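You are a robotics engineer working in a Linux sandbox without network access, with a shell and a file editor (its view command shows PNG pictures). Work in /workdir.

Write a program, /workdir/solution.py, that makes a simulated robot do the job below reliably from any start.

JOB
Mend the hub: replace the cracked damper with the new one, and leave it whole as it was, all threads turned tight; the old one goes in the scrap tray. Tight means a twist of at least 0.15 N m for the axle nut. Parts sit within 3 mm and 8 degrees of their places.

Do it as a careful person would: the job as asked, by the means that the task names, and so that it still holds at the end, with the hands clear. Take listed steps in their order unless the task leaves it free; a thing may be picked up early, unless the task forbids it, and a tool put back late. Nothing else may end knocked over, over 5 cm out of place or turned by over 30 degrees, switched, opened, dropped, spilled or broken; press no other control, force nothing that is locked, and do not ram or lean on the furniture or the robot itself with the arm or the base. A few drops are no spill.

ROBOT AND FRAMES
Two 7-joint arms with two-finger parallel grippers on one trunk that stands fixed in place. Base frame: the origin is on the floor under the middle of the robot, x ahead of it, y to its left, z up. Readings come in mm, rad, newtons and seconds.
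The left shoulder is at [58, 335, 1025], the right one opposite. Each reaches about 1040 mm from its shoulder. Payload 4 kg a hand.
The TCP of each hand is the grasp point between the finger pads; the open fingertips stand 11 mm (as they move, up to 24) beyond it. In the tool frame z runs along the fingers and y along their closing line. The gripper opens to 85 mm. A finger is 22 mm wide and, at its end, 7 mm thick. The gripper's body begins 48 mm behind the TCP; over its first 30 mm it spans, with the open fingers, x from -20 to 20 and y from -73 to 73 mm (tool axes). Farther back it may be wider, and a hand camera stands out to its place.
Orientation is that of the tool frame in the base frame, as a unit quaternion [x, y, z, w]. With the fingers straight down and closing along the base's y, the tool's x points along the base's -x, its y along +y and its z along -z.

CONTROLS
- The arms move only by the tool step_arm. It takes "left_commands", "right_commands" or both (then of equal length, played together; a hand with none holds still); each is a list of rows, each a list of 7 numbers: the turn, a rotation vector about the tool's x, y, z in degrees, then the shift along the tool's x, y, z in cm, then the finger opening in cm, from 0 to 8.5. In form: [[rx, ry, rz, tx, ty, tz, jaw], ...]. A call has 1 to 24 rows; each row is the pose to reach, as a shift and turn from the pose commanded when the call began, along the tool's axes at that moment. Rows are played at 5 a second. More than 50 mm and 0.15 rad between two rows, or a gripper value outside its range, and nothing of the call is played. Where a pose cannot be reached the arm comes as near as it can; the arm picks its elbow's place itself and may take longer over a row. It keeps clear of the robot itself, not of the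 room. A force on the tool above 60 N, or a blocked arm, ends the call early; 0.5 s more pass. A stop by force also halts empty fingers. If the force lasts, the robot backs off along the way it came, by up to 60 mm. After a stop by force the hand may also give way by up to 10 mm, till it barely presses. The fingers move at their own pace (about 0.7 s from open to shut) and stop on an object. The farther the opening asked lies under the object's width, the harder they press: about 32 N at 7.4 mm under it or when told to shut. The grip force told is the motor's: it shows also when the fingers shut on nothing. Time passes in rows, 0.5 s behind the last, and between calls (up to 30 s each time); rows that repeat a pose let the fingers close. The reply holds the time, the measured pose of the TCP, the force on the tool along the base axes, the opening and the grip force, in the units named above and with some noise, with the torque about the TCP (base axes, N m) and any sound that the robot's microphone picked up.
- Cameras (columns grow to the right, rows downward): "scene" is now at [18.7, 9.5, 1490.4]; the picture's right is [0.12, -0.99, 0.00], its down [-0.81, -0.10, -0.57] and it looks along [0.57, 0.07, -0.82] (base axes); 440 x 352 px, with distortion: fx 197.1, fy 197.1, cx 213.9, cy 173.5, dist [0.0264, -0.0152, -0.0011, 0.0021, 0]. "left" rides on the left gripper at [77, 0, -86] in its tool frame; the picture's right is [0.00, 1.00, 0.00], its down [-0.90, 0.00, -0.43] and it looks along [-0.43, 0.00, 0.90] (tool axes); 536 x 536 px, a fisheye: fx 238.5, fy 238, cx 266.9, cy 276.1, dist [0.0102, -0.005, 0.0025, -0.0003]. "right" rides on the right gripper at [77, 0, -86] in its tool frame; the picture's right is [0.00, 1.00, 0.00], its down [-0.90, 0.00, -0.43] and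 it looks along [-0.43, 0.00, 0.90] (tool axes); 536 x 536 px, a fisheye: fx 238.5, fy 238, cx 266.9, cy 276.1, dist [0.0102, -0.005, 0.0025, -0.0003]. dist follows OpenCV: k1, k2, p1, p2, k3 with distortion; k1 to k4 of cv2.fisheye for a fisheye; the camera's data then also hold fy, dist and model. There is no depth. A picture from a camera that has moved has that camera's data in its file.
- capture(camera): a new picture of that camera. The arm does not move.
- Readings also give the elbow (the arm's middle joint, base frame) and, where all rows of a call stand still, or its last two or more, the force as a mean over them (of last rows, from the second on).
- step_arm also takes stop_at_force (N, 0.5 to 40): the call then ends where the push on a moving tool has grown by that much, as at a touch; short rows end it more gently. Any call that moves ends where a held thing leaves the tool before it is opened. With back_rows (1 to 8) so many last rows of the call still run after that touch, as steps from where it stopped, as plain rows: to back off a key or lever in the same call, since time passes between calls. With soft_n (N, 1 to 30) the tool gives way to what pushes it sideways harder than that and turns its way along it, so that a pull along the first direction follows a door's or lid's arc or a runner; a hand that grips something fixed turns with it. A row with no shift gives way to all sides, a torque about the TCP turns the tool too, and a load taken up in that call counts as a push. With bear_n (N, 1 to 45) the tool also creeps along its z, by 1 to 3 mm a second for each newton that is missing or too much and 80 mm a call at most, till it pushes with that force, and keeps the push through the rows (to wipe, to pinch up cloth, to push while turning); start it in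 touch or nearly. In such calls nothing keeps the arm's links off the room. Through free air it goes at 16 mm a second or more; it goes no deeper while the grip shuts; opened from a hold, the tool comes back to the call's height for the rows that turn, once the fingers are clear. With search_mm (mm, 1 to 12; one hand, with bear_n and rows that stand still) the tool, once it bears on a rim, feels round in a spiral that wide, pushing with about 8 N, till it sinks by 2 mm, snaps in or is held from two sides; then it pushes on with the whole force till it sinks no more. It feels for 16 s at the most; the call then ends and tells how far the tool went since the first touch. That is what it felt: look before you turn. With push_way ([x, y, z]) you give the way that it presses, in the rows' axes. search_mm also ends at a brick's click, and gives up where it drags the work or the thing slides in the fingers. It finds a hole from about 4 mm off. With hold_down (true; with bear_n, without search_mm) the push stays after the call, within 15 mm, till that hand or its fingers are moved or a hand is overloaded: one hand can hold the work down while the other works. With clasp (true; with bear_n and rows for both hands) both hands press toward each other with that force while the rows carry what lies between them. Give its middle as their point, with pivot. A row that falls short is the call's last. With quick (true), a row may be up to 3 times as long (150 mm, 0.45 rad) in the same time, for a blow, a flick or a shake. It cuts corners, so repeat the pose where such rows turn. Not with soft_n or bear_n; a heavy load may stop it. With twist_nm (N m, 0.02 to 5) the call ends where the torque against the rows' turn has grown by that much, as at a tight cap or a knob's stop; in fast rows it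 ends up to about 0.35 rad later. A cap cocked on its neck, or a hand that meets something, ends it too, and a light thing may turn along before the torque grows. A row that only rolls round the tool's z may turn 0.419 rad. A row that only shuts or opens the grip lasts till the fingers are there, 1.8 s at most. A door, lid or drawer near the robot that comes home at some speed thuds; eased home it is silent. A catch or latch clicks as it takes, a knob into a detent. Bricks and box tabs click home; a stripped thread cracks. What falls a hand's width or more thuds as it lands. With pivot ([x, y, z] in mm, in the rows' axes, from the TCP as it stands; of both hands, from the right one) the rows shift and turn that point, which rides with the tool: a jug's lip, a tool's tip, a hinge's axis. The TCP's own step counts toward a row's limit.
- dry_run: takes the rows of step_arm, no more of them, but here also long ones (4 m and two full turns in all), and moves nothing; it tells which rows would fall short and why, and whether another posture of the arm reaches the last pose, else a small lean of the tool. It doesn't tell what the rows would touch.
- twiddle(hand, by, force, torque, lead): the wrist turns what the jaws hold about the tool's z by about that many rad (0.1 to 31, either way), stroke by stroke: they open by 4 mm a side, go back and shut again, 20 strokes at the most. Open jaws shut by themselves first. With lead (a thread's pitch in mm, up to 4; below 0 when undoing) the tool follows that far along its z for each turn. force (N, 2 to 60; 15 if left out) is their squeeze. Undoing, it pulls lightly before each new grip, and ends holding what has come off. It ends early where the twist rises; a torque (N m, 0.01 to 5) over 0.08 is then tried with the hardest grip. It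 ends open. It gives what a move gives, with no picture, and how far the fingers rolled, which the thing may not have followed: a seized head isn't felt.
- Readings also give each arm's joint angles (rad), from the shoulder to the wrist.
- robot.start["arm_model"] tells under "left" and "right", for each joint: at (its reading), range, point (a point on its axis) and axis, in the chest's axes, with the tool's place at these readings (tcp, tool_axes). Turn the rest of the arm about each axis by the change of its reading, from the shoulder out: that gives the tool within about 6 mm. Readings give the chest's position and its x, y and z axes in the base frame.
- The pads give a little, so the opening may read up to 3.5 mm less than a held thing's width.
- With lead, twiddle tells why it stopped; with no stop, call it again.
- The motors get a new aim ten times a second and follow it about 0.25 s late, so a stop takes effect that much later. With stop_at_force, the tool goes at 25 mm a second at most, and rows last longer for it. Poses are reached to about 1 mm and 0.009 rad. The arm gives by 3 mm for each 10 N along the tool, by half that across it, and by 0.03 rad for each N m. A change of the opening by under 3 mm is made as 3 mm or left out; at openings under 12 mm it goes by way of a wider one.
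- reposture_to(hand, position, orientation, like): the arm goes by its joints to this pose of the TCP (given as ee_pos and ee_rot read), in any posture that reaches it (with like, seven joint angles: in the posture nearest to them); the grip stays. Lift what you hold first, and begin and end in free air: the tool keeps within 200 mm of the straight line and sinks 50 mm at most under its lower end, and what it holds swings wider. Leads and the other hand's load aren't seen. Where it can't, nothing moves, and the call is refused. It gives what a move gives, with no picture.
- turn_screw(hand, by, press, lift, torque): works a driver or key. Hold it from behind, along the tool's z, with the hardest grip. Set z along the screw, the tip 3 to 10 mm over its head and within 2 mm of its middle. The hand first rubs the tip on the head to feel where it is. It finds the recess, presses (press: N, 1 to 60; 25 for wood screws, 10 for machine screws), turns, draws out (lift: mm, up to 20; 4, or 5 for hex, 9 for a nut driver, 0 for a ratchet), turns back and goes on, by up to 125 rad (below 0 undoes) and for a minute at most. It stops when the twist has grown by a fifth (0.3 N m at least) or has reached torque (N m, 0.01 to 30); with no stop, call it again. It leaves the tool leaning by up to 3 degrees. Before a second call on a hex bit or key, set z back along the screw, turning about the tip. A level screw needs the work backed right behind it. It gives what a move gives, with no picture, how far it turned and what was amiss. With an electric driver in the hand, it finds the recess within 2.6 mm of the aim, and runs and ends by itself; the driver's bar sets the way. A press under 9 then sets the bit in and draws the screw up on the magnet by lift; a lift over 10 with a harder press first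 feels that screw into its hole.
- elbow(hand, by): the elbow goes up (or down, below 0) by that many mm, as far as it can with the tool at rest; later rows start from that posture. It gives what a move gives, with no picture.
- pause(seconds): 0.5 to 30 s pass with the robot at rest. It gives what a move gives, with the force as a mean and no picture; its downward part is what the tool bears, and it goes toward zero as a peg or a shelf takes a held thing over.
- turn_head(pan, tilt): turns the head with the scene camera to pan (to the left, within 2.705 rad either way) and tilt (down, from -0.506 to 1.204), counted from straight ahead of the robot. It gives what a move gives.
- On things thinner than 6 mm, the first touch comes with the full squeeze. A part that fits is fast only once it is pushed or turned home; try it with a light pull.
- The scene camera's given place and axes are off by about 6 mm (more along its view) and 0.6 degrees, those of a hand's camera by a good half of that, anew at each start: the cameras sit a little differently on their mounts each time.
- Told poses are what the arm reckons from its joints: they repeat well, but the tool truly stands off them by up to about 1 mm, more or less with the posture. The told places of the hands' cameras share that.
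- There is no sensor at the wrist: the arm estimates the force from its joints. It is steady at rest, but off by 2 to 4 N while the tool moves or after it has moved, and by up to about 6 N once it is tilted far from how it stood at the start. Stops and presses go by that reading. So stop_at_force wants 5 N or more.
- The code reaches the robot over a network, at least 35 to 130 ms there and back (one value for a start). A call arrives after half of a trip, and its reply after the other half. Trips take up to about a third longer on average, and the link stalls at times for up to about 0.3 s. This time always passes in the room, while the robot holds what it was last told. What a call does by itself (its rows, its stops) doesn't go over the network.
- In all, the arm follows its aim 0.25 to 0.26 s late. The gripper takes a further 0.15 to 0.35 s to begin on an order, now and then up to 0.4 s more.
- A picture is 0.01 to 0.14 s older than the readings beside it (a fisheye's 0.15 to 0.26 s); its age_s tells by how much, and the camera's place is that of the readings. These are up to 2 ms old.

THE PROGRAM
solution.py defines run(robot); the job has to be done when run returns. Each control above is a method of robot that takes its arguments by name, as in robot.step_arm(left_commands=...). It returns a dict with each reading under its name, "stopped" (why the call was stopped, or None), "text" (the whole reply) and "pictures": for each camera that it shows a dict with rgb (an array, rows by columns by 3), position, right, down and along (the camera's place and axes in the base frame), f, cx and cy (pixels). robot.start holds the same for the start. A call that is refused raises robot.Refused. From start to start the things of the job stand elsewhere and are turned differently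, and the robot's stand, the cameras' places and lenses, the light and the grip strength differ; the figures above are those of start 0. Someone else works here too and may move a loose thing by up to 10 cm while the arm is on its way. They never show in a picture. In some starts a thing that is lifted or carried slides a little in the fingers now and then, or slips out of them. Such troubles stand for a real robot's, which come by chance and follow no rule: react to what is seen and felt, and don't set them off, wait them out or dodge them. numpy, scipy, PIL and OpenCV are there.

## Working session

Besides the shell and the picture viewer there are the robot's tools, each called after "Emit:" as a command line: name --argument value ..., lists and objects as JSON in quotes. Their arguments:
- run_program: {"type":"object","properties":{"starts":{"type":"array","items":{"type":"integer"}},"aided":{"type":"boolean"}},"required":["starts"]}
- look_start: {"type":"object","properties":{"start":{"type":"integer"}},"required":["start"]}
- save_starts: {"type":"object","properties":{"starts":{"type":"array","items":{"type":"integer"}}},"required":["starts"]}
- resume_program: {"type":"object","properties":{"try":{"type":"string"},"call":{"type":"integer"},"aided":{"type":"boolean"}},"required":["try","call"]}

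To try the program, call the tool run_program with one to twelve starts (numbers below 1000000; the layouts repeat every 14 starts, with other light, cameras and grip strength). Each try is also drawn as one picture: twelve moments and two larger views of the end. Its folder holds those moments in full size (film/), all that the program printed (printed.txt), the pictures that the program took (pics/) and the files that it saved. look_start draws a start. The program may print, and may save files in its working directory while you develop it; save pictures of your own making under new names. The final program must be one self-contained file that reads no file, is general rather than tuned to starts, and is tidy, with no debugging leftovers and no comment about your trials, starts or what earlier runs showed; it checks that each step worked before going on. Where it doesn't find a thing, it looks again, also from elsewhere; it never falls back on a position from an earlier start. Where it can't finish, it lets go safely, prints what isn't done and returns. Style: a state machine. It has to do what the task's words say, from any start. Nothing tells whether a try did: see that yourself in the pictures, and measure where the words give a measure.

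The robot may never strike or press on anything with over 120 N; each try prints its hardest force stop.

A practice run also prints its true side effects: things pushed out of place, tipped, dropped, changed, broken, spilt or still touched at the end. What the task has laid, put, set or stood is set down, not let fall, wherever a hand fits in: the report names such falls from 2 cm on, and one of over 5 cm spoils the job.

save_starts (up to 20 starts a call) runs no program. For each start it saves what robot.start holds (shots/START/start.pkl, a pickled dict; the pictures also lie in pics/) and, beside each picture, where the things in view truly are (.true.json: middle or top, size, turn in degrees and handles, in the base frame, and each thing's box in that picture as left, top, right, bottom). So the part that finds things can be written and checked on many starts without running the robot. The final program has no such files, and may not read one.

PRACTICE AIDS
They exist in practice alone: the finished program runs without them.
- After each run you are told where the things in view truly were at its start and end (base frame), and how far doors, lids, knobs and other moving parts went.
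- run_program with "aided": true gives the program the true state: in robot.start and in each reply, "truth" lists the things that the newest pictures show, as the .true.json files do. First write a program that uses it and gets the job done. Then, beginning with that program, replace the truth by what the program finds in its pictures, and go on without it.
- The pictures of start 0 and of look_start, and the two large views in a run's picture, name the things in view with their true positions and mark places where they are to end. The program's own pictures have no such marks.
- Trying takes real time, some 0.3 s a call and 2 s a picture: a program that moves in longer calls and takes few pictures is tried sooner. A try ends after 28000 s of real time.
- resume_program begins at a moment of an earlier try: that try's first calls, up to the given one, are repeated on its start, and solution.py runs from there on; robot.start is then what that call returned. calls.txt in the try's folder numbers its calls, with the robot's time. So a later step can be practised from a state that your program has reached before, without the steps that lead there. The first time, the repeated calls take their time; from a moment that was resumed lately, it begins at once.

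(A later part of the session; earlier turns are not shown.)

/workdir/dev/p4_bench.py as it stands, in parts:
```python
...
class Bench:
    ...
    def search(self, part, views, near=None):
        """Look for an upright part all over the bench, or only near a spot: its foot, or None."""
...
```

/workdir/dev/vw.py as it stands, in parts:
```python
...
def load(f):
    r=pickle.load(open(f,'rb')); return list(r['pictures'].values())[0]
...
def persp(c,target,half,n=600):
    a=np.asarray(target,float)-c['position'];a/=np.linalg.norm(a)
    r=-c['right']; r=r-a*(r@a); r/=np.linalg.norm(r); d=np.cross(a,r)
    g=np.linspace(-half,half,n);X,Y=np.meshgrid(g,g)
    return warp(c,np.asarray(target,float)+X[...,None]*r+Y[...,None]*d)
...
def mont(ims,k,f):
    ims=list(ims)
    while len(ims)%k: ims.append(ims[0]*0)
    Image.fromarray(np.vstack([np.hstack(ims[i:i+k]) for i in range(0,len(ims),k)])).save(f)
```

```bash
cd /workdir; grep -n "left the tool" runs/015_*/log.txt | cut -c1-200; for s in 0 1 3 5; do echo == $s; grep -o "^[0-9]* capture.*" runs/015_start$s/log.txt | python3 -c "
import sys,re
for l in sys.stdin:
    m=re.search(r\"'dust shield', \[(.*?)\], (\S+), (\S+)\)\",l)
    if m: print(l.split()[0],m[1],m[2],m[3],end=' | ')
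"; echo; done
```

```text
runs/015_start0/log.txt:177:150 step_arm right 486.7 [627.3, -10.1, 912.2] F [0.2, -0.9, 0.0] Tz -0.05 w 0.0 24.2 j [-0.195, 0.785] -1.258 el 1269.8 ['stopped in row 13 (right hand): the held thing le
runs/015_start0/log.txt:264:227 step_arm right 618.6 [610.3, -187.9, 850.1] F [0.7, -0.9, 0.1] Tz -0.11 w 35.1 1.6 j [-0.469, 1.309] 0.257 el 1306.0 ['stopped in row 4 (right hand): the held thing lef
runs/015_start1/log.txt:139:118 step_arm left 424.4 [662.3, 22.8, 908.3] F [1.9, 0.0, 0.3] Tz 0.09 w 25.6 1.8 j [-0.41, 0.583] -0.262 el 1228.9 ['stopped in row 4 (left hand): the held thing left the 
== 0
4 627.0, -12.0, 835.0 -45.0 0 | 6 627.0, -12.0, 835.0 -45.0 0 | 8 627.0, -12.0, 835.0 -45.0 0 | 10 627.0, -12.0, 835.0 -45.0 0 | 27 627.0, -12.0, 835.0 -45.0 0 | 33 627.0, -12.0, 835.0 -45.0 0 | 43 627.0, -12.0, 836.0 -45.0 0 | 50 627.0, -12.0, 836.0 -45.0 0 | 60 454.0, 59.0, 818.0 -45.0 0 | 63 628.0, -13.0, 889.0 53.0 0 | 65 626.0, -13.0, 889.0 -50.0 0 | 67 627.0, -11.0, 889.0 -168.0 0 | 71 497.0, 38.0, 818.0 15.0 0 | 74 628.0, -12.0, 889.0 53.0 0 | 76 627.0, -13.0, 890.0 -58.0 0 | 78 627.0, -11.0, 889.0 -176.0 0 | 82 589.0, 94.0, 817.0 4.0 0 | 85 628.0, -12.0, 889.0 46.0 0 | 87 627.0, -12.0, 889.0 -60.0 0 | 89 627.0, -11.0, 889.0 -178.0 0 | 93 536.0, 34.0, 817.0 34.0 0 | 96 628.0, -13.0, 889.0 57.0 0 | 98 627.0, -13.0, 889.0 -58.0 0 | 100 627.0, -11.0, 889.0 -175.0 0 | 103 725.0, -64.0, 818.0 -146.0 0 | 107 627.0, -11.0, 888.0 178.0 0 | 109 627.0, -12.0, 889.0 -75.0 0 | 111 628.0, -12.0, 889.0 44.0 0 | 114 436.0, 26.0, 817.0 -11.0 0 | 117 628.0, -12.0, 889.0 55.0 0 | 119 627.0, -12.0, 889.0 -58.0 0 | 121 627.0, -11.0, 889.0 -175.0 0 | 124 577.0, -100.0, 818.0 -71.0 0 | 127 627.0, -11.0, 889.0 -170.0 0 | 129 627.0, -12.0, 889.0 -73.0 0 | 131 628.0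, -12.0, 889.0 44.0 0 | 134 542.0, 148.0, 818.0 94.0 0 | 137 628.0, -12.0, 889.0 53.0 0 | 139 627.0, -12.0, 889.0 -58.0 0 | 141 628.0, -11.0, 889.0 -175.0 0 | 144 453.0, 59.0, 817.0 -56.0 0 | 147 628.0, -12.0, 887.0 53.0 0 | 149 627.0, -12.0, 886.0 -55.0 0 | 153 647.0, 42.0, 819.0 139.0 180 | 155 647.0, 42.0, 819.0 139.0 180 | 157 647.0, 42.0, 819.0 139.0 180 | 159 647.0, 42.0, 819.0 139.0 180 | 161 647.0, 42.0, 819.0 139.0 180 | 163 647.0, 42.0, 819.0 139.0 180 | 172 630.0, -135.0, 844.0 139.0 180 | 179 630.0, -134.0, 771.0 139.0 180 | 182 630.0, -134.0, 771.0 139.0 180 | 191 630.0, -134.0, 771.0 139.0 180 | 197 630.0, -134.0, 771.0 139.0 180 | 201 630.0, -134.0, 771.0 139.0 180 | 208 630.0, -134.0, 771.0 139.0 180 | 217 630.0, -134.0, 771.0 139.0 180 | 221 630.0, -134.0, 771.0 139.0 180 | 230 640.0, -131.0, 771.0 135.0 180 | 232 640.0, -131.0, 771.0 135.0 180 | 234 640.0, -131.0, 771.0 135.0 180 | 237 640.0, -131.0, 771.0 135.0 180 | 245 653.0, 47.0, 916.0 136.0 180 | 253 653.0, 46.0, 819.0 136.0 180 | 
== 1
4 663.0, 23.0, 835.0 -45.0 0 | 6 663.0, 23.0, 835.0 -45.0 0 | 8 663.0, 23.0, 835.0 -45.0 0 | 10 663.0, 23.0, 835.0 -45.0 0 | 27 663.0, 23.0, 835.0 -45.0 0 | 34 663.0, 23.0, 835.0 -45.0 0 | 44 663.0, 23.0, 836.0 -45.0 0 | 51 663.0, 23.0, 836.0 -45.0 0 | 61 623.0, 136.0, 818.0 -105.0 0 | 64 662.0, 22.0, 889.0 -150.0 0 | 66 661.0, 22.0, 889.0 -36.0 1 | 68 662.0, 22.0, 889.0 79.0 1 | 71 497.0, 104.0, 818.0 -30.0 0 | 74 662.0, 21.0, 889.0 67.0 0 | 76 662.0, 23.0, 889.0 -26.0 0 | 78 663.0, 23.0, 889.0 -140.0 0 | 81 601.0, 107.0, 817.0 -90.0 0 | 84 663.0, 22.0, 890.0 -150.0 1 | 86 661.0, 23.0, 889.0 -37.0 1 | 88 662.0, 22.0, 889.0 87.0 1 | 91 459.0, 65.0, 818.0 8.0 1 | 94 662.0, 22.0, 890.0 80.0 1 | 96 661.0, 23.0, 890.0 -18.0 1 | 98 663.0, 24.0, 890.0 -132.0 0 | 101 609.0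, 164.0, 818.0 -112.0 0 | 104 663.0, 22.0, 890.0 -145.0 1 | 106 661.0, 23.0, 887.0 -27.0 1 | 108 662.0, 22.0, 887.0 88.0 1 | 112 623.0, 136.0, 815.0 -95.0 1 | 115 663.0, 23.0, 886.0 -148.0 1 | 117 662.0, 23.0, 886.0 -29.0 1 | 121 692.0, 44.0, 828.0 46.0 30 | 123 692.0, 44.0, 828.0 46.0 30 | 125 692.0, 44.0, 828.0 46.0 30 | 127 692.0, 44.0, 828.0 46.0 30 | 129 692.0, 44.0, 828.0 46.0 30 | 131 692.0, 44.0, 828.0 46.0 30 | 138 693.0, 44.0, 828.0 48.0 29 | 140 693.0, 44.0, 828.0 48.0 29 | 142 693.0, 44.0, 828.0 48.0 29 | 
== 3
4 663.0, 165.0, 835.0 -45.0 0 | 6 663.0, 165.0, 835.0 -45.0 0 | 8 663.0, 165.0, 835.0 -45.0 0 | 10 663.0, 165.0, 835.0 -45.0 0 | 27 663.0, 165.0, 835.0 -45.0 0 | 34 663.0, 165.0, 835.0 -45.0 0 | 44 663.0, 165.0, 836.0 -45.0 0 | 51 663.0, 165.0, 836.0 -45.0 0 | 61 734.0, 69.0, 818.0 -30.0 0 | 65 662.0, 165.0, 890.0 -125.0 0 | 67 662.0, 165.0, 890.0 -24.0 0 | 69 663.0, 166.0, 889.0 95.0 0 | 72 634.0, -65.0, 818.0 -30.0 0 | 75 662.0, 165.0, 890.0 -124.0 0 | 77 663.0, 165.0, 889.0 -21.0 0 | 79 662.0, 165.0, 889.0 98.0 0 | 83 628.0, 274.0, 817.0 -105.0 0 | 86 662.0, 165.0, 890.0 -133.0 0 | 88 662.0, 165.0, 889.0 -24.0 0 | 90 662.0, 166.0, 890.0 96.0 0 | 93 628.0, 56.0, 818.0 30.0 0 | 96 662.0, 165.0, 889.0 102.0 0 | 98 662.0, 165.0, 889.0 -1.0 0 | 100 662.0, 165.0, 889.0 -121.0 0 | 103 601.0, 303.0, 818.0 -105.0 0 | 106 662.0, 165.0, 890.0 -134.0 0 | 108 662.0, 165.0, 889.0 -24.0 0 | 110 662.0, 166.0, 890.0 97.0 0 | 113 734.0, 68.0, 818.0 -30.0 0 | 117 662.0, 165.0, 890.0 -110.0 0 | 119 663.0, 165.0, 889.0 -4.0 0 | 121 663.0, 165.0, 889.0 115.0 0 | 124 634.0, -65.0, 818.0 -1.0 0 | 127 662.0, 165.0, 889.0 -105.0 0 | 129 662.0, 165.0, 889.0 -1.0 0 | 131 662.0, 166.0, 889.0 119.0 0 | 134 628.0, 56.0, 817.0 44.0 0 | 137 663.0, 166.0, 889.0 124.0 0 | 139 663.0,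 165.0, 889.0 20.0 0 | 141 662.0, 165.0, 889.0 -99.0 0 | 144 629.0, 274.0, 818.0 -92.0 0 | 147 662.0, 165.0, 889.0 -108.0 0 | 149 662.0, 166.0, 889.0 -1.0 0 | 151 663.0, 166.0, 889.0 119.0 0 | 155 600.0, 303.0, 818.0 -91.0 0 | 158 662.0, 165.0, 889.0 -111.0 0 | 160 662.0, 165.0, 889.0 -4.0 0 | 162 662.0, 165.0, 889.0 117.0 0 | 165 734.0, 68.0, 818.0 -16.0 0 | 169 662.0, 165.0, 889.0 -110.0 0 | 171 662.0, 165.0, 889.0 2.0 0 | 173 662.0, 166.0, 889.0 122.0 0 | 176 634.0, -65.0, 817.0 -4.0 0 | 179 662.0, 165.0, 890.0 -104.0 0 | 181 663.0, 166.0, 889.0 3.0 0 | 183 662.0, 166.0, 890.0 122.0 0 | 186 627.0, 56.0, 818.0 40.0 0 | 189 662.0, 166.0, 889.0 127.0 0 | 191 662.0, 166.0, 889.0 20.0 0 | 193 662.0, 165.0, 890.0 -97.0 0 | 196 629.0, 274.0, 818.0 -95.0 0 | 199 662.0, 164.0, 889.0 -104.0 0 | 201 663.0, 166.0, 890.0 3.0 0 | 203 662.0, 166.0, 890.0 122.0 0 | 207 601.0, 303.0, 818.0 -95.0 0 | 210 662.0, 165.0, 890.0 -105.0 0 | 212 663.0, 166.0, 889.0 0.0 0 | 214 662.0, 166.0, 890.0 121.0 0 | 217 734.0, 68.0, 818.0 -20.0 0 | 221 662.0, 165.0, 889.0 -112.0 0 | 223 662.0, 165.0, 889.0 6.0 0 | 225 662.0, 166.0, 890.0 126.0 0 | 228 634.0, -65.0, 818.0 10.0 0 | 231 663.0, 166.0, 890.0 119.0 0 | 233 663.0, 165.0, 890.0 22.0 0 | 235 662.0, 165.0, 890.0 -94.0 0 | 238 628.0, 56.0, 818.0 40.0 0 | 241 662.0, 166.0, 890.0 130.0 0 | 243 663.0, 166.0, 890.0 23.0 0 | 245 662.0, 165.0, 890.0 -94.0 0 | 248 628.0, 274.0, 819.0 -95.0 0 | 251 662.0, 165.0, 890.0 -98.0 0 | 253 663.0, 165.0, 890.0 7.0 0 | 255 662.0, 166.0, 890.0 126.0 0 | 259 600.0, 303.0, 818.0 -95.0 0 | 262 662.0, 165.0, 889.0 -100.0 0 | 264 663.0, 165.0, 889.0 4.0 0 | 266 662.0, 166.0, 890.0 124.0 0 | 
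== 5
4 627.0, -83.0, 835.0 -45.0 0 | 6 627.0, -83.0, 835.0 -45.0 0 | 8 627.0, -83.0, 835.0 -45.0 0 | 10 627.0, -83.0, 835.0 -45.0 0 | 27 627.0, -83.0, 835.0 -45.0 0 | 33 627.0, -83.0, 835.0 -45.0 0 | 43 627.0, -83.0, 836.0 -45.0 0 | 50 627.0, -83.0, 836.0 -45.0 0 | 60 563.0, -263.0, 818.0 -75.0 0 | 63 627.0, -84.0, 890.0 -176.0 0 | 65 627.0, -83.0, 889.0 -78.0 0 | 67 627.0, -84.0, 889.0 43.0 0 | 70 602.0, -302.0, 818.0 -75.0 0 | 73 628.0, -83.0, 890.0 -179.0 0 | 75 628.0, -84.0, 889.0 -79.0 0 | 77 628.0, -84.0, 890.0 41.0 0 | 80 503.0, -217.0, 818.0 -60.0 0 | 83 627.0, -84.0, 889.0 41.0 0 | 85 628.0, -83.0, 890.0 -57.0 0 | 87 627.0, -84.0, 889.0 -177.0 0 | 90 514.0, 41.0, 818.0 -45.0 1 | 93 628.0, -84.0, 889.0 45.0 0 | 95 627.0, -83.0, 890.0 -56.0 0 | 97 627.0, -84.0, 889.0 -176.0 1 | 100 737.0, -126.0, 818.0 -105.0 0 | 103 628.0, -84.0, 889.0 -179.0 1 | 105 628.0, -84.0, 889.0 -78.0 1 | 107 627.0, -84.0, 889.0 42.0 0 | 110 518.0, -182.0, 818.0 -60.0 0 | 113 628.0, -83.0, 889.0 44.0 0 | 115 627.0, -83.0, 890.0 -56.0 1 | 117 628.0, -84.0, 889.0 -175.0 0 | 120 535.0, -143.0, 818.0 -90.0 0 | 123 627.0, -84.0, 889.0 -178.0 0 | 125 627.0, -83.0, 889.0 -77.0 1 | 127 627.0, -84.0, 889.0 42.0 0 | 130 475.0, -189.0, 818.0 -60.0 1 | 133 627.0, -83.0, 889.0 44.0 0 | 135 627.0, -84.0, 889.0 -55.0 0 | 137 627.0, -84.0, 889.0 -176.0 0 | 140 535.0, -235.0, 818.0 -75.0 0 | 143 628.0, -83.0, 890.0 -176.0 0 | 145 627.0, -83.0, 890.0 -77.0 1 | 147 628.0, -83.0, 890.0 42.0 1 | 150 503.0, -154.0, 818.0 -60.0 1 | 153 627.0, -84.0, 889.0 44.0 1 | 155 627.0, -84.0, 889.0 -55.0 0 | 157 628.0, -84.0, 890.0 -175.0 0 | 160 514.0, -115.0, 818.0 -105.0 1 | 163 627.0, -84.0, 889.0 179.0 1 | 165 627.0, -84.0, 889.0 -78.0 1 | 167 628.0, -83.0, 889.0 43.0 1 | 170 503.0, -83.0, 818.0 -60.0 1 | 173 627.0,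 -84.0, 889.0 43.0 1 | 175 627.0, -84.0, 889.0 -55.0 0 | 177 627.0, -84.0, 889.0 -176.0 1 | 180 461.0, -13.0, 818.0 -61.0 1 | 183 628.0, -84.0, 889.0 46.0 1 | 185 627.0, -83.0, 889.0 -54.0 0 | 187 627.0, -84.0, 889.0 -174.0 0 | 190 547.0, 73.0, 818.0 165.0 1 | 193 628.0, -83.0, 889.0 171.0 1 | 195 627.0, -84.0, 889.0 -77.0 1 | 197 628.0, -84.0, 889.0 44.0 1 | 200 485.0, -129.0, 818.0 -45.0 1 | 203 628.0, -84.0, 890.0 49.0 0 | 205 627.0, -84.0, 889.0 -54.0 1 | 207 627.0, -83.0, 890.0 -174.0 1 | 210 595.0, -267.0, 818.0 -90.0 1 | 213 627.0, -83.0, 890.0 -176.0 1 | 215 627.0, -83.0, 889.0 -76.0 0 | 217 627.0, -84.0, 889.0 44.0 1 | 221 581.0, -238.0, 818.0 -135.0 1 | 224 627.0, -83.0, 889.0 175.0 1 | 226 627.0, -83.0, 889.0 -78.0 1 | 228 627.0, -84.0, 889.0 43.0 1 | 231 471.0, -157.0, 818.0 -60.0 1 | 234 627.0, -83.0, 890.0 45.0 0 | 236 627.0, -83.0, 890.0 -55.0 1 | 238 627.0, -83.0, 889.0 -175.0 1 | 241 563.0, -263.0, 818.0 -90.0 1 | 244 627.0, -83.0, 889.0 -177.0 1 | 246 627.0, -83.0, 889.0 -77.0 1 | 248 627.0, -83.0, 889.0 43.0 1 | 251 602.0, -302.0, 818.0 -75.0 1 | 254 627.0, -83.0, 889.0 -178.0 1 | 256 627.0, -84.0, 890.0 -79.0 1 | 258 628.0, -84.0, 890.0 42.0 1 | 261 503.0, -217.0, 818.0 -60.0 1 | 264 627.0, -83.0, 889.0 43.0 1 | 266 627.0, -84.0, 889.0 -56.0 1 | 268 628.0, -83.0, 889.0 -177.0 1 | 271 514.0, 40.0, 818.0 -45.0 1 | 274 628.0, -83.0, 890.0 46.0 1 | 276 627.0, -84.0, 889.0 -55.0 0 | 278 628.0, -83.0, 889.0 -175.0 1 | 281 737.0, -125.0, 818.0 -106.0 1 | 284 627.0, -84.0, 889.0 -179.0 1 | 286 628.0, -84.0, 889.0 -77.0 1 | 288 627.0, -84.0, 889.0 43.0 1 | 291 518.0, -182.0, 818.0 -60.0 1 | 294 627.0, -84.0, 890.0 45.0 1 | 296 627.0, -84.0, 889.0 -56.0 1 | 298 628.0, -84.0, 889.0 -175.0 1 | 301 535.0, -144.0, 818.0 -90.0 1 | 304 627.0, -84.0, 890.0 -178.0 1 |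 306 628.0, -83.0, 889.0 -77.0 1 | 308 627.0, -83.0, 889.0 43.0 1 | 311 475.0, -189.0, 818.0 -60.0 1 | 314 628.0, -84.0, 889.0 44.0 1 | 316 627.0, -84.0, 890.0 -55.0 1 | 318 627.0, -83.0, 889.0 -175.0 1 | 321 535.0, -235.0, 818.0 -75.0 1 | 324 627.0, -84.0, 889.0 -175.0 1 | 326 627.0, -84.0, 889.0 -77.0 1 | 328 628.0, -84.0, 889.0 43.0 1 | 331 503.0, -154.0, 818.0 -60.0 1 | 334 627.0, -84.0, 889.0 44.0 1 | 336 627.0, -84.0, 890.0 -55.0 0 | 338 628.0, -83.0, 890.0 -175.0 1 | 341 514.0, -115.0, 818.0 -105.0 1 | 344 627.0, -84.0, 889.0 -180.0 1 | 346 627.0, -84.0, 889.0 -77.0 1 | 348 627.0, -84.0, 889.0 44.0 1 | 351 503.0, -83.0, 818.0 -60.0 1 | 354 627.0, -84.0, 889.0 44.0 1 | 356 627.0, -84.0, 889.0 -55.0 1 | 358 628.0, -83.0, 889.0 -175.0 1 | 361 461.0, -13.0, 818.0 -60.0 1 | 364 628.0, -84.0, 889.0 47.0 1 | 366 626.0, -84.0, 889.0 -53.0 1 | 368 628.0, -83.0, 889.0 -173.0 1 | 371 546.0, 73.0, 817.0 165.0 1 | 374 628.0, -84.0, 889.0 172.0 1 | 376 627.0, -84.0, 889.0 -76.0 1 | 378 628.0, -84.0, 889.0 45.0 1 | 381 485.0, -129.0, 818.0 -45.0 1 | 384 628.0, -84.0, 889.0 50.0 1 | 386 627.0, -84.0, 889.0 -53.0 1 | 388 627.0, -84.0, 888.0 -173.0 1 | 391 581.0, -238.0, 818.0 -135.0 1 | 394 627.0, -83.0, 889.0 178.0 1 | 396 627.0, -84.0, 889.0 -76.0 1 | 398 628.0, -84.0, 889.0 44.0 1 | 401 599.0, -270.0, 818.0 -75.0 1 | 404 627.0, -83.0, 889.0 -176.0 1 | 406 627.0, -84.0, 889.0 -76.0 1 | 408 627.0, -84.0, 889.0 43.0 1 | 411 471.0, -158.0, 818.0 -60.0 1 | 414 628.0, -84.0, 889.0 45.0 1 | 416 627.0, -84.0, 890.0 -54.0 1 | 418 627.0, -84.0, 889.0 -174.0 1 | 421 563.0, -263.0, 818.0 -90.0 1 | 424 627.0, -83.0, 889.0 -176.0 1 | 426 627.0, -84.0, 889.0 -76.0 1 | 428 628.0, -84.0, 889.0 44.0 1 | 431 602.0, -302.0, 817.0 -75.0 1 | 434 627.0, -83.0, 890.0 -176.0 1 | 436 627.0, -84.0, 889.0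 -77.0 1 | 438 628.0, -84.0, 889.0 43.0 1 | 441 503.0, -217.0, 818.0 -60.0 1 | 444 628.0, -84.0, 890.0 44.0 1 | 446 627.0, -84.0, 889.0 -56.0 0 | 448 627.0, -84.0, 889.0 -176.0 1 | 451 514.0, 40.0, 818.0 -46.0 1 | 454 628.0, -84.0, 889.0 47.0 1 | 456 627.0, -84.0, 890.0 -54.0 1 | 458 627.0, -83.0, 889.0 -174.0 1 | 461 736.0, -125.0, 818.0 -105.0 1 | 464 627.0, -84.0, 890.0 -178.0 1 | 466 627.0, -84.0, 889.0 -77.0 1 | 468 627.0, -84.0, 890.0 44.0 1 | 471 518.0, -182.0, 817.0 -60.0 1 | 474 628.0, -85.0, 889.0 46.0 1 | 476 627.0, -84.0, 890.0 -54.0 1 | 478 627.0, -83.0, 889.0 -174.0 1 | 481 534.0, -143.0, 817.0 -90.0 1 | 484 628.0, -83.0, 889.0 -177.0 1 | 486 627.0, -84.0, 889.0 -76.0 1 | 488 628.0, -84.0, 889.0 44.0 1 | 491 474.0, -189.0, 818.0 -60.0 1 | 494 628.0, -84.0, 889.0 46.0 1 | 496 627.0, -84.0, 889.0 -54.0 1 | 498 627.0, -83.0, 890.0 -174.0 1 | 
```

```bash
cd /workdir; grep -v capture runs/015_start0/log.txt | awk '$1>=140 && $1<=255 || /==/' | cut -c1-200 | tail -150
```

```text
== find_hub
== measure_hub
== undo_nut
== park
== take_off
== park
== take_off
== park
== survey
== park
== survey
== park
== survey
== park
== survey
== park
== survey
== park
== survey
== park
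== survey
== park
== survey
140 step_arm right 467.4 [627.9, -11.9, 908.4] F [0.4, 0.1, 0.4] Tz -0.05 w 39.1 32.2 j [0.054, 0.789] -1.772 el 1269.9 []
== park
== recover
== park
142 step_arm right 471.8 [454.3, 59.6, 909.2] F [0.4, -1.8, 0.3] Tz 0.04 w 39.1 31.8 j [-0.443, 1.297] -0.22 el 1338.1 []
143 step_arm right 473.3 [453.3, 59.6, 837.1] F [0.4, -0.6, -0.1] Tz 0.05 w 39.1 31.9 j [-0.408, 1.388] -0.251 el 1313.0 []
== survey
145 step_arm right 475.3 [453.5, 59.7, 909.1] F [0.5, -1.1, -0.7] Tz -0.2 w 39.1 32.2 j [-0.431, 1.3] -0.215 el 1339.1 []
146 step_arm right 479.2 [628.0, -11.7, 909.2] F [0.4, -0.5, 0.7] Tz 0.01 w 39.1 31.9 j [-0.794, 0.771] 1.892 el 1237.0 []
148 step_arm right 483.2 [627.9, -11.1, 908.7] F [0.0, -1.3, 0.5] Tz -0.05 w 39.1 31.8 j [-0.471, 0.784] 0.119 el 1259.0 []
150 step_arm right 486.7 [627.3, -10.1, 912.2] F [0.2, -0.9, 0.0] Tz -0.05 w 0.0 24.2 j [-0.195, 0.785] -1.258 el 1269.8 ['stopped in row 13 (right hand): the held thing left the tool; the commanded p
== recover
151 step_arm right 487.6 [627.3, -10.3, 915.8] F [0.1, -1.1, -0.6] Tz -0.13 w 0.0 25.3 j [-0.195, 0.78] -1.257 el 1271.2 []
== survey
152 step_arm right 489.6 [627.9, -11.4, 916.1] F [-0.2, -0.2, 0.4] Tz -0.12 w 85.3 0.1 j [-0.054, 0.775] -1.873 el 1272.0 []
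154 step_arm right 493.6 [627.4, -11.5, 915.6] F [0.5, -1.5, 0.7] Tz 0.01 w 85.3 0.1 j [-0.415, 0.771] -0.127 el 1263.1 []
156 step_arm right 497.9 [627.6, -11.9, 916.4] F [0.4, -0.3, 0.0] Tz 0.0 w 85.3 0.1 j [-0.77, 0.763] 1.798 el 1241.0 []
== take_off
158 step_arm right 499.9 [627.3, -11.6, 915.4] F [-0.1, -1.0, 0.6] Tz -0.03 w 85.3 0.0 j [-0.785, 0.764] 1.911 el 1239.9 []
160 step_arm right 503.9 [628.2, -11.4, 916.2] F [0.6, -0.7, 0.6] Tz 0.0 w 85.3 0.1 j [-0.457, 0.759] 0.12 el 1259.1 []
162 step_arm right 508.1 [627.4, -11.5, 915.8] F [0.9, -1.6, -0.7] Tz 0.05 w 85.3 0.0 j [-0.082, 0.784] -1.785 el 1273.0 []
164 step_arm right 512.5 [627.0, -11.7, 916.0] F [0.0, -1.4, 0.8] Tz 0.06 w 60.3 0.1 j [-0.469, 0.764] 0.103 el 1260.2 []
165 step_arm right 513.8 [627.4, -12.1, 858.9] F [0.0, -0.9, -0.3] Tz -0.09 w 60.3 0.0 j [-0.454, 0.862] 0.082 el 1243.8 []
166 step_arm right 516.4 [627.7, -11.4, 838.1] F [0.6, -0.6, 1.8] Tz 0.01 w 60.3 0.1 j [-0.447, 0.888] 0.075 el 1237.0 []
167 step_arm right 518.2 [627.7, -11.3, 838.3] F [0.6, -0.5, 1.9] Tz -0.12 w 46.1 31.3 j [-0.447, 0.887] 0.08 el 1237.0 []
168 step_arm right 519.7 [627.2, -11.7, 855.8] F [-0.5, -1.6, -4.5] Tz -0.14 w 46.1 31.8 j [-0.449, 0.867] 0.087 el 1243.9 []
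169 step_arm right 521.9 [627.3, -11.5, 934.2] F [0.2, -1.2, -6.1] Tz -0.05 w 46.1 31.9 j [-0.45, 0.721] 0.124 el 1264.0 []
== park
170 step_arm right 524.2 [610.4, -187.7, 934.3] F [0.6, -0.6, -5.6] Tz -0.03 w 46.1 31.6 j [-0.504, 1.189] 0.302 el 1332.1 []
171 step_arm right 525.8 [610.5, -188.0, 862.5] F [0.0, -0.1, -5.6] Tz -0.07 w 46.1 31.3 j [-0.471, 1.295] 0.272 el 1311.1 []
173 step_arm right 527.0 [610.4, -187.5, 824.3] F [0.3, -1.3, -5.1] Tz -0.05 w 46.1 31.6 j [-0.45, 1.333] 0.257 el 1296.2 []
174 step_arm right 529.2 [610.6, -187.1, 798.4] F [0.5, -1.4, -5.5] Tz 0.04 w 46.1 31.5 j [-0.456, 1.351] 0.232 el 1283.0 []
175 step_arm right 531.8 [610.5, -187.6, 790.0] F [-0.2, -1.0, -3.8] Tz 0.0 w 46.1 31.4 j [-0.449, 1.356] 0.23 el 1279.0 ["stopped in row 10 (right hand): the force on the tool changed by as much as w
176 step_arm right 532.9 [610.5, -187.6, 790.0] F [0.1, -1.0, -4.3] Tz -0.01 w 46.1 31.6 j [-0.449, 1.356] 0.23 el 1279.0 ["stopped in row 3 (right hand): the force on the tool changed by as much as w
177 step_arm right 534.0 [610.7, -187.6, 790.2] F [-0.2, -1.3, 0.5] Tz 0.05 w 60.3 0.0 j [-0.449, 1.356] 0.23 el 1279.0 []
178 step_arm right 535.6 [610.5, -187.4, 840.0] F [-0.3, -0.2, 1.1] Tz -0.12 w 60.3 0.0 j [-0.471, 1.318] 0.257 el 1300.9 []
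== find_cracked
180 step_arm right 537.0 [610.5, -187.1, 916.0] F [-0.3, -0.3, 0.0] Tz -0.14 w 60.3 0.0 j [-0.494, 1.22] 0.295 el 1328.1 []
181 step_arm right 539.0 [627.4, -11.6, 915.7] F [0.5, -1.4, 0.3] Tz 0.03 w 85.3 0.1 j [-0.435, 0.764] 0.12 el 1261.0 []
== take_off
183 step_arm right 541.2 [594.6, -11.1, 915.6] F [1.5, -0.5, 0.7] Tz -0.01 w 42.0 0.0 j [-0.314, 0.955] -0.668 el 1294.8 []
184 step_arm right 542.9 [595.1, -11.6, 830.9] F [-0.6, -0.8, 0.6] Tz -0.03 w 42.0 0.1 j [-0.291, 1.072] -0.684 el 1268.0 []
185 step_arm right 544.9 [594.3, -11.7, 816.1] F [-0.2, -1.8, 0.6] Tz -0.01 w 42.0 0.1 j [-0.286, 1.087] -0.688 el 1263.0 []
186 step_arm right 546.7 [594.4, -11.7, 816.6] F [0.3, -1.8, 1.4] Tz -0.02 w 24.9 31.8 j [-0.286, 1.087] -0.688 el 1263.0 []
187 step_arm right 548.2 [594.3, -11.4, 836.6] F [-0.3, -2.0, -0.6] Tz -0.05 w 24.9 31.5 j [-0.29, 1.07] -0.682 el 1271.1 []
188 step_arm right 550.6 [594.6, -11.7, 922.1] F [-0.2, -0.8, -0.9] Tz -0.22 w 24.9 31.8 j [-0.293, 0.942] -0.656 el 1296.9 []
== scrap
189 step_arm right 553.7 [499.3, -66.5, 922.2] F [-0.1, -1.4, -0.4] Tz -0.06 w 24.9 31.8 j [-0.67, 1.435] 0.506 el 1352.0 []
190 step_arm right 555.3 [499.0, -66.5, 852.2] F [0.4, -0.6, 1.1] Tz 0.02 w 24.9 31.7 j [-0.639, 1.536] 0.438 el 1328.2 []
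192 step_arm right 556.5 [499.0, -67.2, 812.2] F [0.7, -0.1, 0.3] Tz -0.13 w 24.9 31.9 j [-0.6, 1.574] 0.408 el 1311.0 []
193 step_arm right 561.9 [499.3, -66.4, 782.5] F [-0.5, -0.9, 1.5] Tz -0.04 w 24.9 31.7 j [-0.569, 1.59] 0.387 el 1297.0 ["stopped in row 24 (right hand): the force on the tool changed by as much as w
194 step_arm right 563.3 [499.5, -66.2, 782.5] F [-0.8, -1.0, 1.6] Tz -0.14 w 24.9 31.7 j [-0.567, 1.588] 0.387 el 1297.0 ["stopped in row 5 (right hand): the force on the tool changed by as much as w
195 step_arm right 564.7 [499.5, -66.2, 782.5] F [-0.5, -0.8, 1.0] Tz -0.14 w 42.3 0.1 j [-0.567, 1.588] 0.387 el 1297.0 []
196 step_arm right 566.2 [499.5, -66.1, 833.1] F [0.3, -1.2, 0.1] Tz -0.04 w 42.3 0.1 j [-0.611, 1.553] 0.431 el 1320.9 []
== fetch
198 step_arm right 567.6 [499.4, -65.9, 915.6] F [-0.1, -1.3, -0.9] Tz -0.28 w 42.3 0.1 j [-0.663, 1.454] 0.497 el 1351.0 []
199 step_arm right 569.4 [525.8, 93.5, 915.5] F [-0.3, 0.6, -0.1] Tz -0.08 w 42.3 0.0 j [-0.506, 0.904] 0.103 el 1279.3 []
200 step_arm right 571.1 [526.9, 92.5, 827.5] F [1.2, -0.3, 0.9] Tz -0.07 w 42.3 0.0 j [-0.504, 1.028] 0.059 el 1248.9 []
202 step_arm right 572.3 [527.9, 91.9, 793.2] F [0.8, -0.9, 0.0] Tz -0.03 w 42.3 0.0 j [-0.487, 1.056] 0.051 el 1234.2 []
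203 step_arm right 574.3 [527.7, 91.5, 778.4] F [0.1, -0.9, 0.2] Tz 0.01 w 42.3 0.0 j [-0.48, 1.065] 0.045 el 1227.9 []
204 step_arm right 576.1 [527.7, 92.7, 778.7] F [0.6, -1.6, 2.7] Tz -0.05 w 24.4 32.3 j [-0.483, 1.072] 0.047 el 1228.1 []
205 step_arm right 577.7 [528.0, 92.1, 798.7] F [0.1, -0.9, -0.2] Tz 0.06 w 24.4 31.6 j [-0.489, 1.058] 0.056 el 1238.0 []
206 step_arm right 580.6 [527.1, 92.0, 922.1] F [0.8, -0.4, -0.3] Tz -0.11 w 24.4 31.9 j [-0.536, 0.899] 0.101 el 1279.9 []
== fit
207 step_arm right 583.1 [594.8, -12.0, 922.6] F [0.1, -0.8, 0.7] Tz -0.03 w 24.4 32.1 j [-0.307, 0.944] -0.665 el 1297.9 []
209 step_arm right 584.8 [593.2, -10.3, 845.5] F [0.3, 0.0, -0.6] Tz 0.06 w 24.4 32.0 j [-0.316, 1.063] -0.698 el 1274.1 []
210 step_arm right 587.8 [593.6, -10.0, 832.6] F [0.3, -0.5, 1.2] Tz -0.06 w 24.4 31.7 j [-0.311, 1.077] -0.7 el 1269.1 ["stopped in row 12 (right hand): the force on the tool changed by as much as wa
211 step_arm right 589.3 [593.6, -10.0, 832.6] F [0.2, -0.5, 1.0] Tz -0.07 w 24.4 31.8 j [-0.309, 1.077] -0.7 el 1269.1 ["stopped in row 5 (right hand): the force on the tool changed by as much as was
212 step_arm right 598.9 [596.5, -13.7, 818.7] F [1.0, 1.2, 1.7] Tz -0.05 w 24.4 31.9 j [-0.305, 1.089] -0.677 el 1264.1 ['the right tool went since the first touch: [3.3, -3.5, -13.3]', 'stopped in r
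213 step_arm right 600.4 [596.4, -13.8, 818.7] F [0.7, 0.7, 2.0] Tz -0.04 w 24.4 31.7 j [-0.304, 1.087] -0.677 el 1264.1 ["stopped in row 4 (right hand): the force on the tool changed by as much as wa
214 step_arm right 601.8 [596.3, -13.8, 818.7] F [0.5, 0.2, 1.9] Tz 0.0 w 24.4 31.2 j [-0.304, 1.089] -0.675 el 1263.9 ["stopped in row 4 (right hand): the force on the tool changed by as much as was 
215 step_arm right 602.9 [596.3, -13.8, 818.6] F [0.8, 0.4, 1.3] Tz -0.01 w 42.3 0.1 j [-0.304, 1.089] -0.677 el 1263.9 []
216 step_arm right 604.5 [597.4, -13.7, 869.0] F [0.6, -0.4, -0.1] Tz -0.17 w 42.3 0.0 j [-0.3, 1.019] -0.668 el 1281.1 []
== fetch
218 step_arm right 605.7 [596.9, -14.0, 915.6] F [0.8, -0.9, -0.7] Tz -0.06 w 42.3 0.0 j [-0.302, 0.948] -0.654 el 1295.2 []
219 step_arm right 607.9 [611.0, -188.6, 916.6] F [0.1, -1.2, 0.3] Tz 0.02 w 60.3 0.0 j [-0.515, 1.22] 0.279 el 1327.0 []
220 step_arm right 609.4 [610.9, -188.1, 840.2] F [0.1, -1.0, 0.2] Tz -0.02 w 60.3 0.0 j [-0.475, 1.318] 0.246 el 1300.8 []
222 step_arm right 610.4 [610.9, -188.1, 840.5] F [0.1, -1.0, 0.1] Tz -0.02 w 60.3 0.0 j [-0.475, 1.318] 0.246 el 1301.1 []
223 step_arm right 611.6 [611.0, -187.3, 810.5] F [-0.6, -1.2, 0.4] Tz 0.0 w 60.3 0.0 j [-0.461, 1.34] 0.239 el 1287.9 []
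224 step_arm right 614.1 [611.4, -188.1, 789.8] F [0.5, -1.2, 0.8] Tz 0.13 w 60.3 0.1 j [-0.449, 1.353] 0.232 el 1278.0 []
225 step_arm right 616.0 [611.3, -187.8, 790.0] F [1.4, -0.9, 0.6] Tz 0.08 w 46.1 31.7 j [-0.449, 1.353] 0.234 el 1278.0 []
226 step_arm right 617.5 [611.1, -187.9, 809.2] F [0.5, -0.3, -5.2] Tz -0.03 w 46.1 31.4 j [-0.457, 1.339] 0.244 el 1288.0 []
227 step_arm right 618.6 [610.3, -187.9, 850.1] F [0.7, -0.9, 0.1] Tz -0.11 w 35.1 1.6 j [-0.469, 1.309] 0.257 el 1306.0 ['stopped in row 4 (right hand): the held thing left the tool; the commanded po
== recover
228 step_arm right 620.0 [610.6, -188.1, 916.0] F [0.2, -0.5, -0.9] Tz -0.05 w 0.0 23.4 j [-0.492, 1.218] 0.298 el 1328.0 []
== survey
229 step_arm right 623.9 [627.2, -11.3, 915.3] F [1.4, -1.2, 0.1] Tz -0.01 w 85.3 0.1 j [-0.822, 0.756] 1.873 el 1236.0 []
231 step_arm right 627.9 [627.1, -11.2, 915.7] F [0.7, -0.3, 0.9] Tz -0.04 w 85.3 0.0 j [-0.506, 0.771] 0.101 el 1259.0 []
233 step_arm right 632.1 [627.9, -11.5, 916.1] F [-0.4, -1.1, 1.3] Tz 0.01 w 85.3 0.0 j [-0.126, 0.784] -1.778 el 1272.1 []
== fetch
235 step_arm right 637.4 [613.6, -188.3, 916.4] F [0.1, -0.8, 0.2] Tz -0.04 w 60.3 0.0 j [-0.614, 1.208] 0.23 el 1319.0 []
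236 step_arm right 638.9 [613.3, -188.4, 839.7] F [1.4, -1.7, -0.2] Tz -0.03 w 60.3 0.1 j [-0.567, 1.307] 0.192 el 1293.0 []
238 step_arm right 640.0 [613.1, -188.3, 839.7] F [1.0, -1.0, -0.3] Tz 0.03 w 60.3 0.3 j [-0.564, 1.307] 0.176 el 1293.9 []
239 step_arm right 641.1 [612.5, -188.6, 810.2] F [1.0, -1.0, 0.3] Tz 0.08 w 60.3 0.1 j [-0.543, 1.335] 0.162 el 1282.1 []
240 step_arm right 643.6 [613.0, -188.7, 790.0] F [0.9, -0.8, 0.6] Tz -0.02 w 60.3 0.1 j [-0.527, 1.347] 0.154 el 1272.0 []
241 step_arm right 645.3 [613.0, -188.6, 790.1] F [0.2, -0.4, 0.5] Tz 0.01 w 46.1 31.5 j [-0.527, 1.344] 0.155 el 1271.9 []
242 step_arm right 646.8 [612.8, -188.1, 809.7] F [-0.4, -1.0, -6.6] Tz 0.02 w 46.1 31.4 j [-0.538, 1.328] 0.168 el 1281.1 []
243 step_arm right 649.8 [613.5, -188.9, 933.8] F [1.0, -0.3, -6.4] Tz -0.15 w 46.1 31.8 j [-0.607, 1.171] 0.23 el 1323.1 []
== fit
244 step_arm right 652.1 [628.0, -11.9, 934.7] F [1.8, -0.9, -6.1] Tz -0.02 w 46.1 31.6 j [-0.541, 0.728] 0.096 el 1261.0 []
246 step_arm right 653.2 [627.7, -12.5, 925.9] F [1.3, -1.9, -6.5] Tz -0.01 w 46.1 31.8 j [-0.579, 0.749] 0.077 el 1257.2 []
247 step_arm right 656.9 [627.0, -12.3, 903.7] F [0.2, -0.9, -6.0] Tz 0.03 w 46.1 31.4 j [-0.572, 0.799] 0.066 el 1252.9 []
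248 step_arm right 660.1 [627.3, -12.0, 857.8] F [0.6, -0.3, -4.7] Tz 0.01 w 46.1 31.7 j [-0.555, 0.874] 0.047 el 1239.9 []
249 step_arm right 663.9 [627.5, -12.2, 838.7] F [1.6, -0.3, -3.0] Tz 0.09 w 46.1 32.4 j [-0.546, 0.899] 0.04 el 1233.1 ["stopped in row 17 (right hand): the force on the tool changed by as much as wa
250 step_arm right 665.4 [627.4, -12.2, 838.7] F [1.7, -0.2, -2.7] Tz 0.09 w 46.1 31.2 j [-0.545, 0.899] 0.04 el 1233.1 ["stopped in row 4 (right hand): the force on the tool changed by as much as was
251 step_arm right 666.5 [627.4, -12.2, 838.8] F [1.5, -0.5, 0.8] Tz -0.02 w 60.3 0.0 j [-0.545, 0.899] 0.042 el 1233.1 []
252 step_arm right 668.1 [627.3, -12.0, 888.8] F [1.0, -0.7, 0.0] Tz -0.17 w 60.3 0.1 j [-0.55, 0.827] 0.066 el 1250.1 []
== fetch
254 step_arm right 669.1 [627.4, -11.8, 915.9] F [1.1, -0.2, 0.5] Tz 0.02 w 60.3 0.0 j [-0.55, 0.773] 0.08 el 1256.9 []
255 step_arm right 672.8 [358.2, -386.9, 1149.5] F [0.6, -1.1, -0.4] Tz -0.07 w 60.3 0.1 j [-0.374, 1.545] 0.304 el 1445.0 []
```

```bash
cd /workdir; python3 - <<'E'
import sys; sys.path.insert(0,'dev')
from vw import *
ims=[persp(load(f'runs/015_start0/c{n:03d}.pkl'),p,45,450) for n,p in ((60,(454,59,818)),(153,(647,42,819)),(155,(647,42,819)),(179,(630,-134,771)),(208,(594,-12,896)),(191,(499,-66,826)))]
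ims+=[persp(load(f'runs/015_start1/c{n:03d}.pkl'),(692,44,828),45,450) for n in (121,123)]
mont(ims,4,'dev/o.png')
E
grep "^208 capture\|^201 capture\|^217 capture\|^191 capture" runs/015_start0/log.txt | cut -c1-700; cat dev/lib1.py | head -80
```

```text
191 capture [('damper', [660.0, -12.0, 790.0], -45.0, 0), ('damper', [627.0, 21.0, 790.0], -45.0, 0), ('damper', [526.0, 91.0, 752.0], -132.0, 0), ('damper', [627.0, -45.0, 790.0], -45.0, 0), ('sprocket carrier', [610.0, -188.0, 761.0], -45.0, 0), ('dust shield', [630.0, -134.0, 771.0], 139.0, 180), ('axle spacer', [408.0, -22.0, 749.0], -45.0, 0), ('axle nut', [688.0, -110.0, 747.0], -120.0, 0), ('cracked damper', [499.0, -67.0, 826.0], 35.0, 0), ('scrap tray', [497.0, -68.0, 753.0], 79.0, 0)]
201 capture [('damper', [660.0, -12.0, 790.0], -45.0, 0), ('damper', [627.0, 21.0, 790.0], -45.0, 0), ('damper', [526.0, 91.0, 752.0], -132.0, 0), ('damper', [627.0, -45.0, 790.0], -45.0, 0), ('sprocket carrier', [610.0, -188.0, 761.0], -45.0, 0), ('dust shield', [630.0, -134.0, 771.0], 139.0, 180), ('axle spacer', [408.0, -22.0, 749.0], -45.0, 0), ('axle nut', [688.0, -110.0, 747.0], -120.0, 0), ('cracked damper', [499.0, -67.0, 756.0], 35.0, 0), ('scrap tray', [498.0, -67.0, 753.0], 79.0, 0)]
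208 capture [('damper', [660.0, -12.0, 790.0], -45.0, 0), ('damper', [627.0, 21.0, 790.0], -45.0, 0), ('damper', [593.0, -12.0, 894.0], 170.0, 1), ('damper', [627.0, -45.0, 790.0], -45.0, 0), ('sprocket carrier', [610.0, -188.0, 761.0], -45.0, 0), ('dust shield', [630.0, -134.0, 771.0], 139.0, 180), ('axle spacer', [408.0, -22.0, 749.0], -45.0, 0), ('axle nut', [688.0, -110.0, 747.0], -120.0, 0), ('cracked damper', [499.0, -67.0, 756.0], 35.0, 0), ('scrap tray', [498.0, -67.0, 753.0], 79.0, 0)]
217 capture [('damper', [660.0, -12.0, 790.0], -45.0, 0), ('damper', [627.0, 21.0, 790.0], -45.0, 0), ('damper', [594.0, -13.0, 790.0], 169.0, 0), ('damper', [627.0, -45.0, 790.0], -45.0, 0), ('sprocket carrier', [610.0, -188.0, 761.0], -45.0, 0), ('dust shield', [630.0, -134.0, 771.0], 139.0, 180), ('axle spacer', [408.0, -22.0, 749.0], -45.0, 0), ('axle nut', [688.0, -110.0, 747.0], -120.0, 0), ('cracked damper', [499.0, -67.0, 756.0], 35.0, 0), ('scrap tray', [498.0, -67.0, 753.0], 79.0, 0)]
import numpy as np, pickle, json, time
from scipy.spatial.transform import Rotation as Rot
class Guard:
    """Ends a test after too many calls or too much real time."""
    def __init__(s,r,calls=400,secs=900): s._r=r; s._n=calls; s._t=time.time()+secs; s.start=r.start; s.Refused=r.Refused
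    def __getattr__(s,k):
        f=getattr(s._r,k)
        def g(**kw):
            s._n-=1
            if s._n<0 or time.time()>s._t: raise SystemExit('watchdog')
            return f(**kw)
        return g
def down(psi, pitch=0.0):
    c,s=np.cos(np.radians(psi)),np.sin(np.radians(psi))
    R=np.array([[-c,-s,0],[-s,c,0],[0,0,-1.0]])
    return R@Rot.from_euler('y',pitch,degrees=True).as_matrix()
def wrap(a,p=360): return (a+p/2)%p-p/2
class A:
    def __init__(s,robot,hand,jaw=None):
        s.r=robot; s.h=hand; s.last=robot.start; s.jaw=min(s.last[hand+'_gripper_width'],85) if jaw is None else jaw
        s.sg=-1 if hand=='left' else 1; s.sh=np.array([60,-330*s.sg])
        s.cp=s.p; s.cR=s.R; s.var=1.; s.pitch=0
    p=property(lambda s: np.array(s.last[s.h+'_ee_pos'],float))
    R=property(lambda s: Rot.from_quat(s.last[s.h+'_ee_rot']).as_matrix())
    j=property(lambda s: s.last[s.h+'_joint angles'])
    F=property(lambda s: np.array(s.last[s.h+'_force']))
    w=property(lambda s: s.last[s.h+'_gripper_width'])
    @staticmethod
    def yaw(R): return np.degrees(np.arctan2(-R[0,1],R[1,1]))
    psi=property(lambda s: s.yaw(s.cR))
    def az(s,p): return np.degrees(np.arctan2(p[1]-s.sh[1],p[0]-s.sh[0]))
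    def rep(s,tag=''):
        l=s.last;h=s.h;x=s.R
        print(tag,'t',l['clock'],'p',l[h+'_ee_pos'],'e',np.round(s.p-s.cp,1),'psi %.1f'%s.yaw(x),np.round(x[:2,2]*1000),'F',l[h+'_force'],'T',l[h+'_wrist_torque'],'w',l[h+'_gripper_width'],'g',l[h+'_grip_force'],'j3,7',s.j[2],s.j[6])
        ex=[t[:230] for t in l['text'].split('\n') if not t.startswith(('left_','right_','clock','chest','head','left joints allow','right joints allow'))]
        if ex: print('     ',ex)
    def sync(s): s.cp=s.p; s.cR=s.R; s.var=1.
    def learn(s):
        if np.linalg.norm(s.p-s.cp)>4: return s.sync()
        g=s.var/(s.var+1); s.var=s.var*(1-g)+.01
        s.cp=s.cp+g*(s.p-s.cp); s.cR=s.cR@Rot.from_rotvec(g*Rot.from_matrix(s.cR.T@s.R).as_rotvec()).as_matrix()
    def step(s,rows,**k):
        s.last=s.r.step_arm(**{s.h+'_commands':rows},**k); return s.last
    def go(s,p=None,psi=None,pitch=0,jaw=None,v=40,w=7,hold=0,tag=None,free=True,near=False,**k):
        p=s.cp if p is None else np.array(p,float)
        if jaw is not None: s.jaw=jaw
        p0=s.cp; a0=s.psi; b0=s.pitch
        da=0 if psi is None else wrap(psi-a0)
        if psi is not None and not near:
            j7=np.degrees(s.j[6])+s.sg*(da-(s.az(p)-s.az(p0)))
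            da+=s.sg*(wrap(j7)-j7)
        n=int(max(1,np.ceil(np.linalg.norm(p-p0)/v),np.ceil(np.hypot(da,pitch-b0)/w)))
        way=[(p0+(p-p0)*i/n,down(a0+da*i/n,b0+(pitch-b0)*i/n)) for i in range(1,n+1)]
        way+=[way[-1]]*hold; s.pitch=pitch
        for i in range(0,len(way),24):
            rows=[[*map(float,Rot.from_matrix(s.cR.T@R).as_rotvec(degrees=True)),*map(float,s.cR.T@(q-s.cp)/10),s.jaw/10] for q,R in way[i:i+24]]
            s.step(rows,**k); s.cp,s.cR=way[i:i+24][-1]
            if s.last['stopped'] or 'out of reach' in s.last['text']:
                s.rep('STOP '+(tag or '')); 
                if 'out of reach' in s.last['text']: raise SystemExit('out of reach')
                s.cp=np.array([s.cp[0],s.cp[1],s.p[2]]) if np.hypot(*(s.cp-s.p)[:2])<3 else s.p
                s.var=max(s.var,.5); return s.last
        if tag: s.rep('go '+tag)
        if free and not k: s.learn()
        return s.last
    def grip(s,jaw,tag=None):
        s.jaw=jaw; s.step([[0,0,0,0,0,0,jaw/10]])
        if tag: s.rep('grip '+tag)
    def shot(s,name,cam=None):
        r=s.r.capture(camera=cam or s.h); r['state']={k:v for k,v in s.last.items() if k!='pictures'}
        pickle.dump(r,open(f'{name}.pkl','wb')); return r
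def show(r,*names):
    for t in r.get('truth',[]):
        if 'centre' in t and any(n in t['name'] for n in names): print('    *',t['name'],t['centre'],t['yaw'],t['tilt'],t['foot_top_z'],t['size'])
def truth(r,name):
    return [t for t in r.get('truth',[]) if t['name']==name and 'centre' in t]
H=np.array([627,-12,0.]); u=np.array([.7071,.7071,0]); v=np.array([-.7071,.7071,0])
def Z(P,z): return np.array([P[0],P[1],z],float)
```

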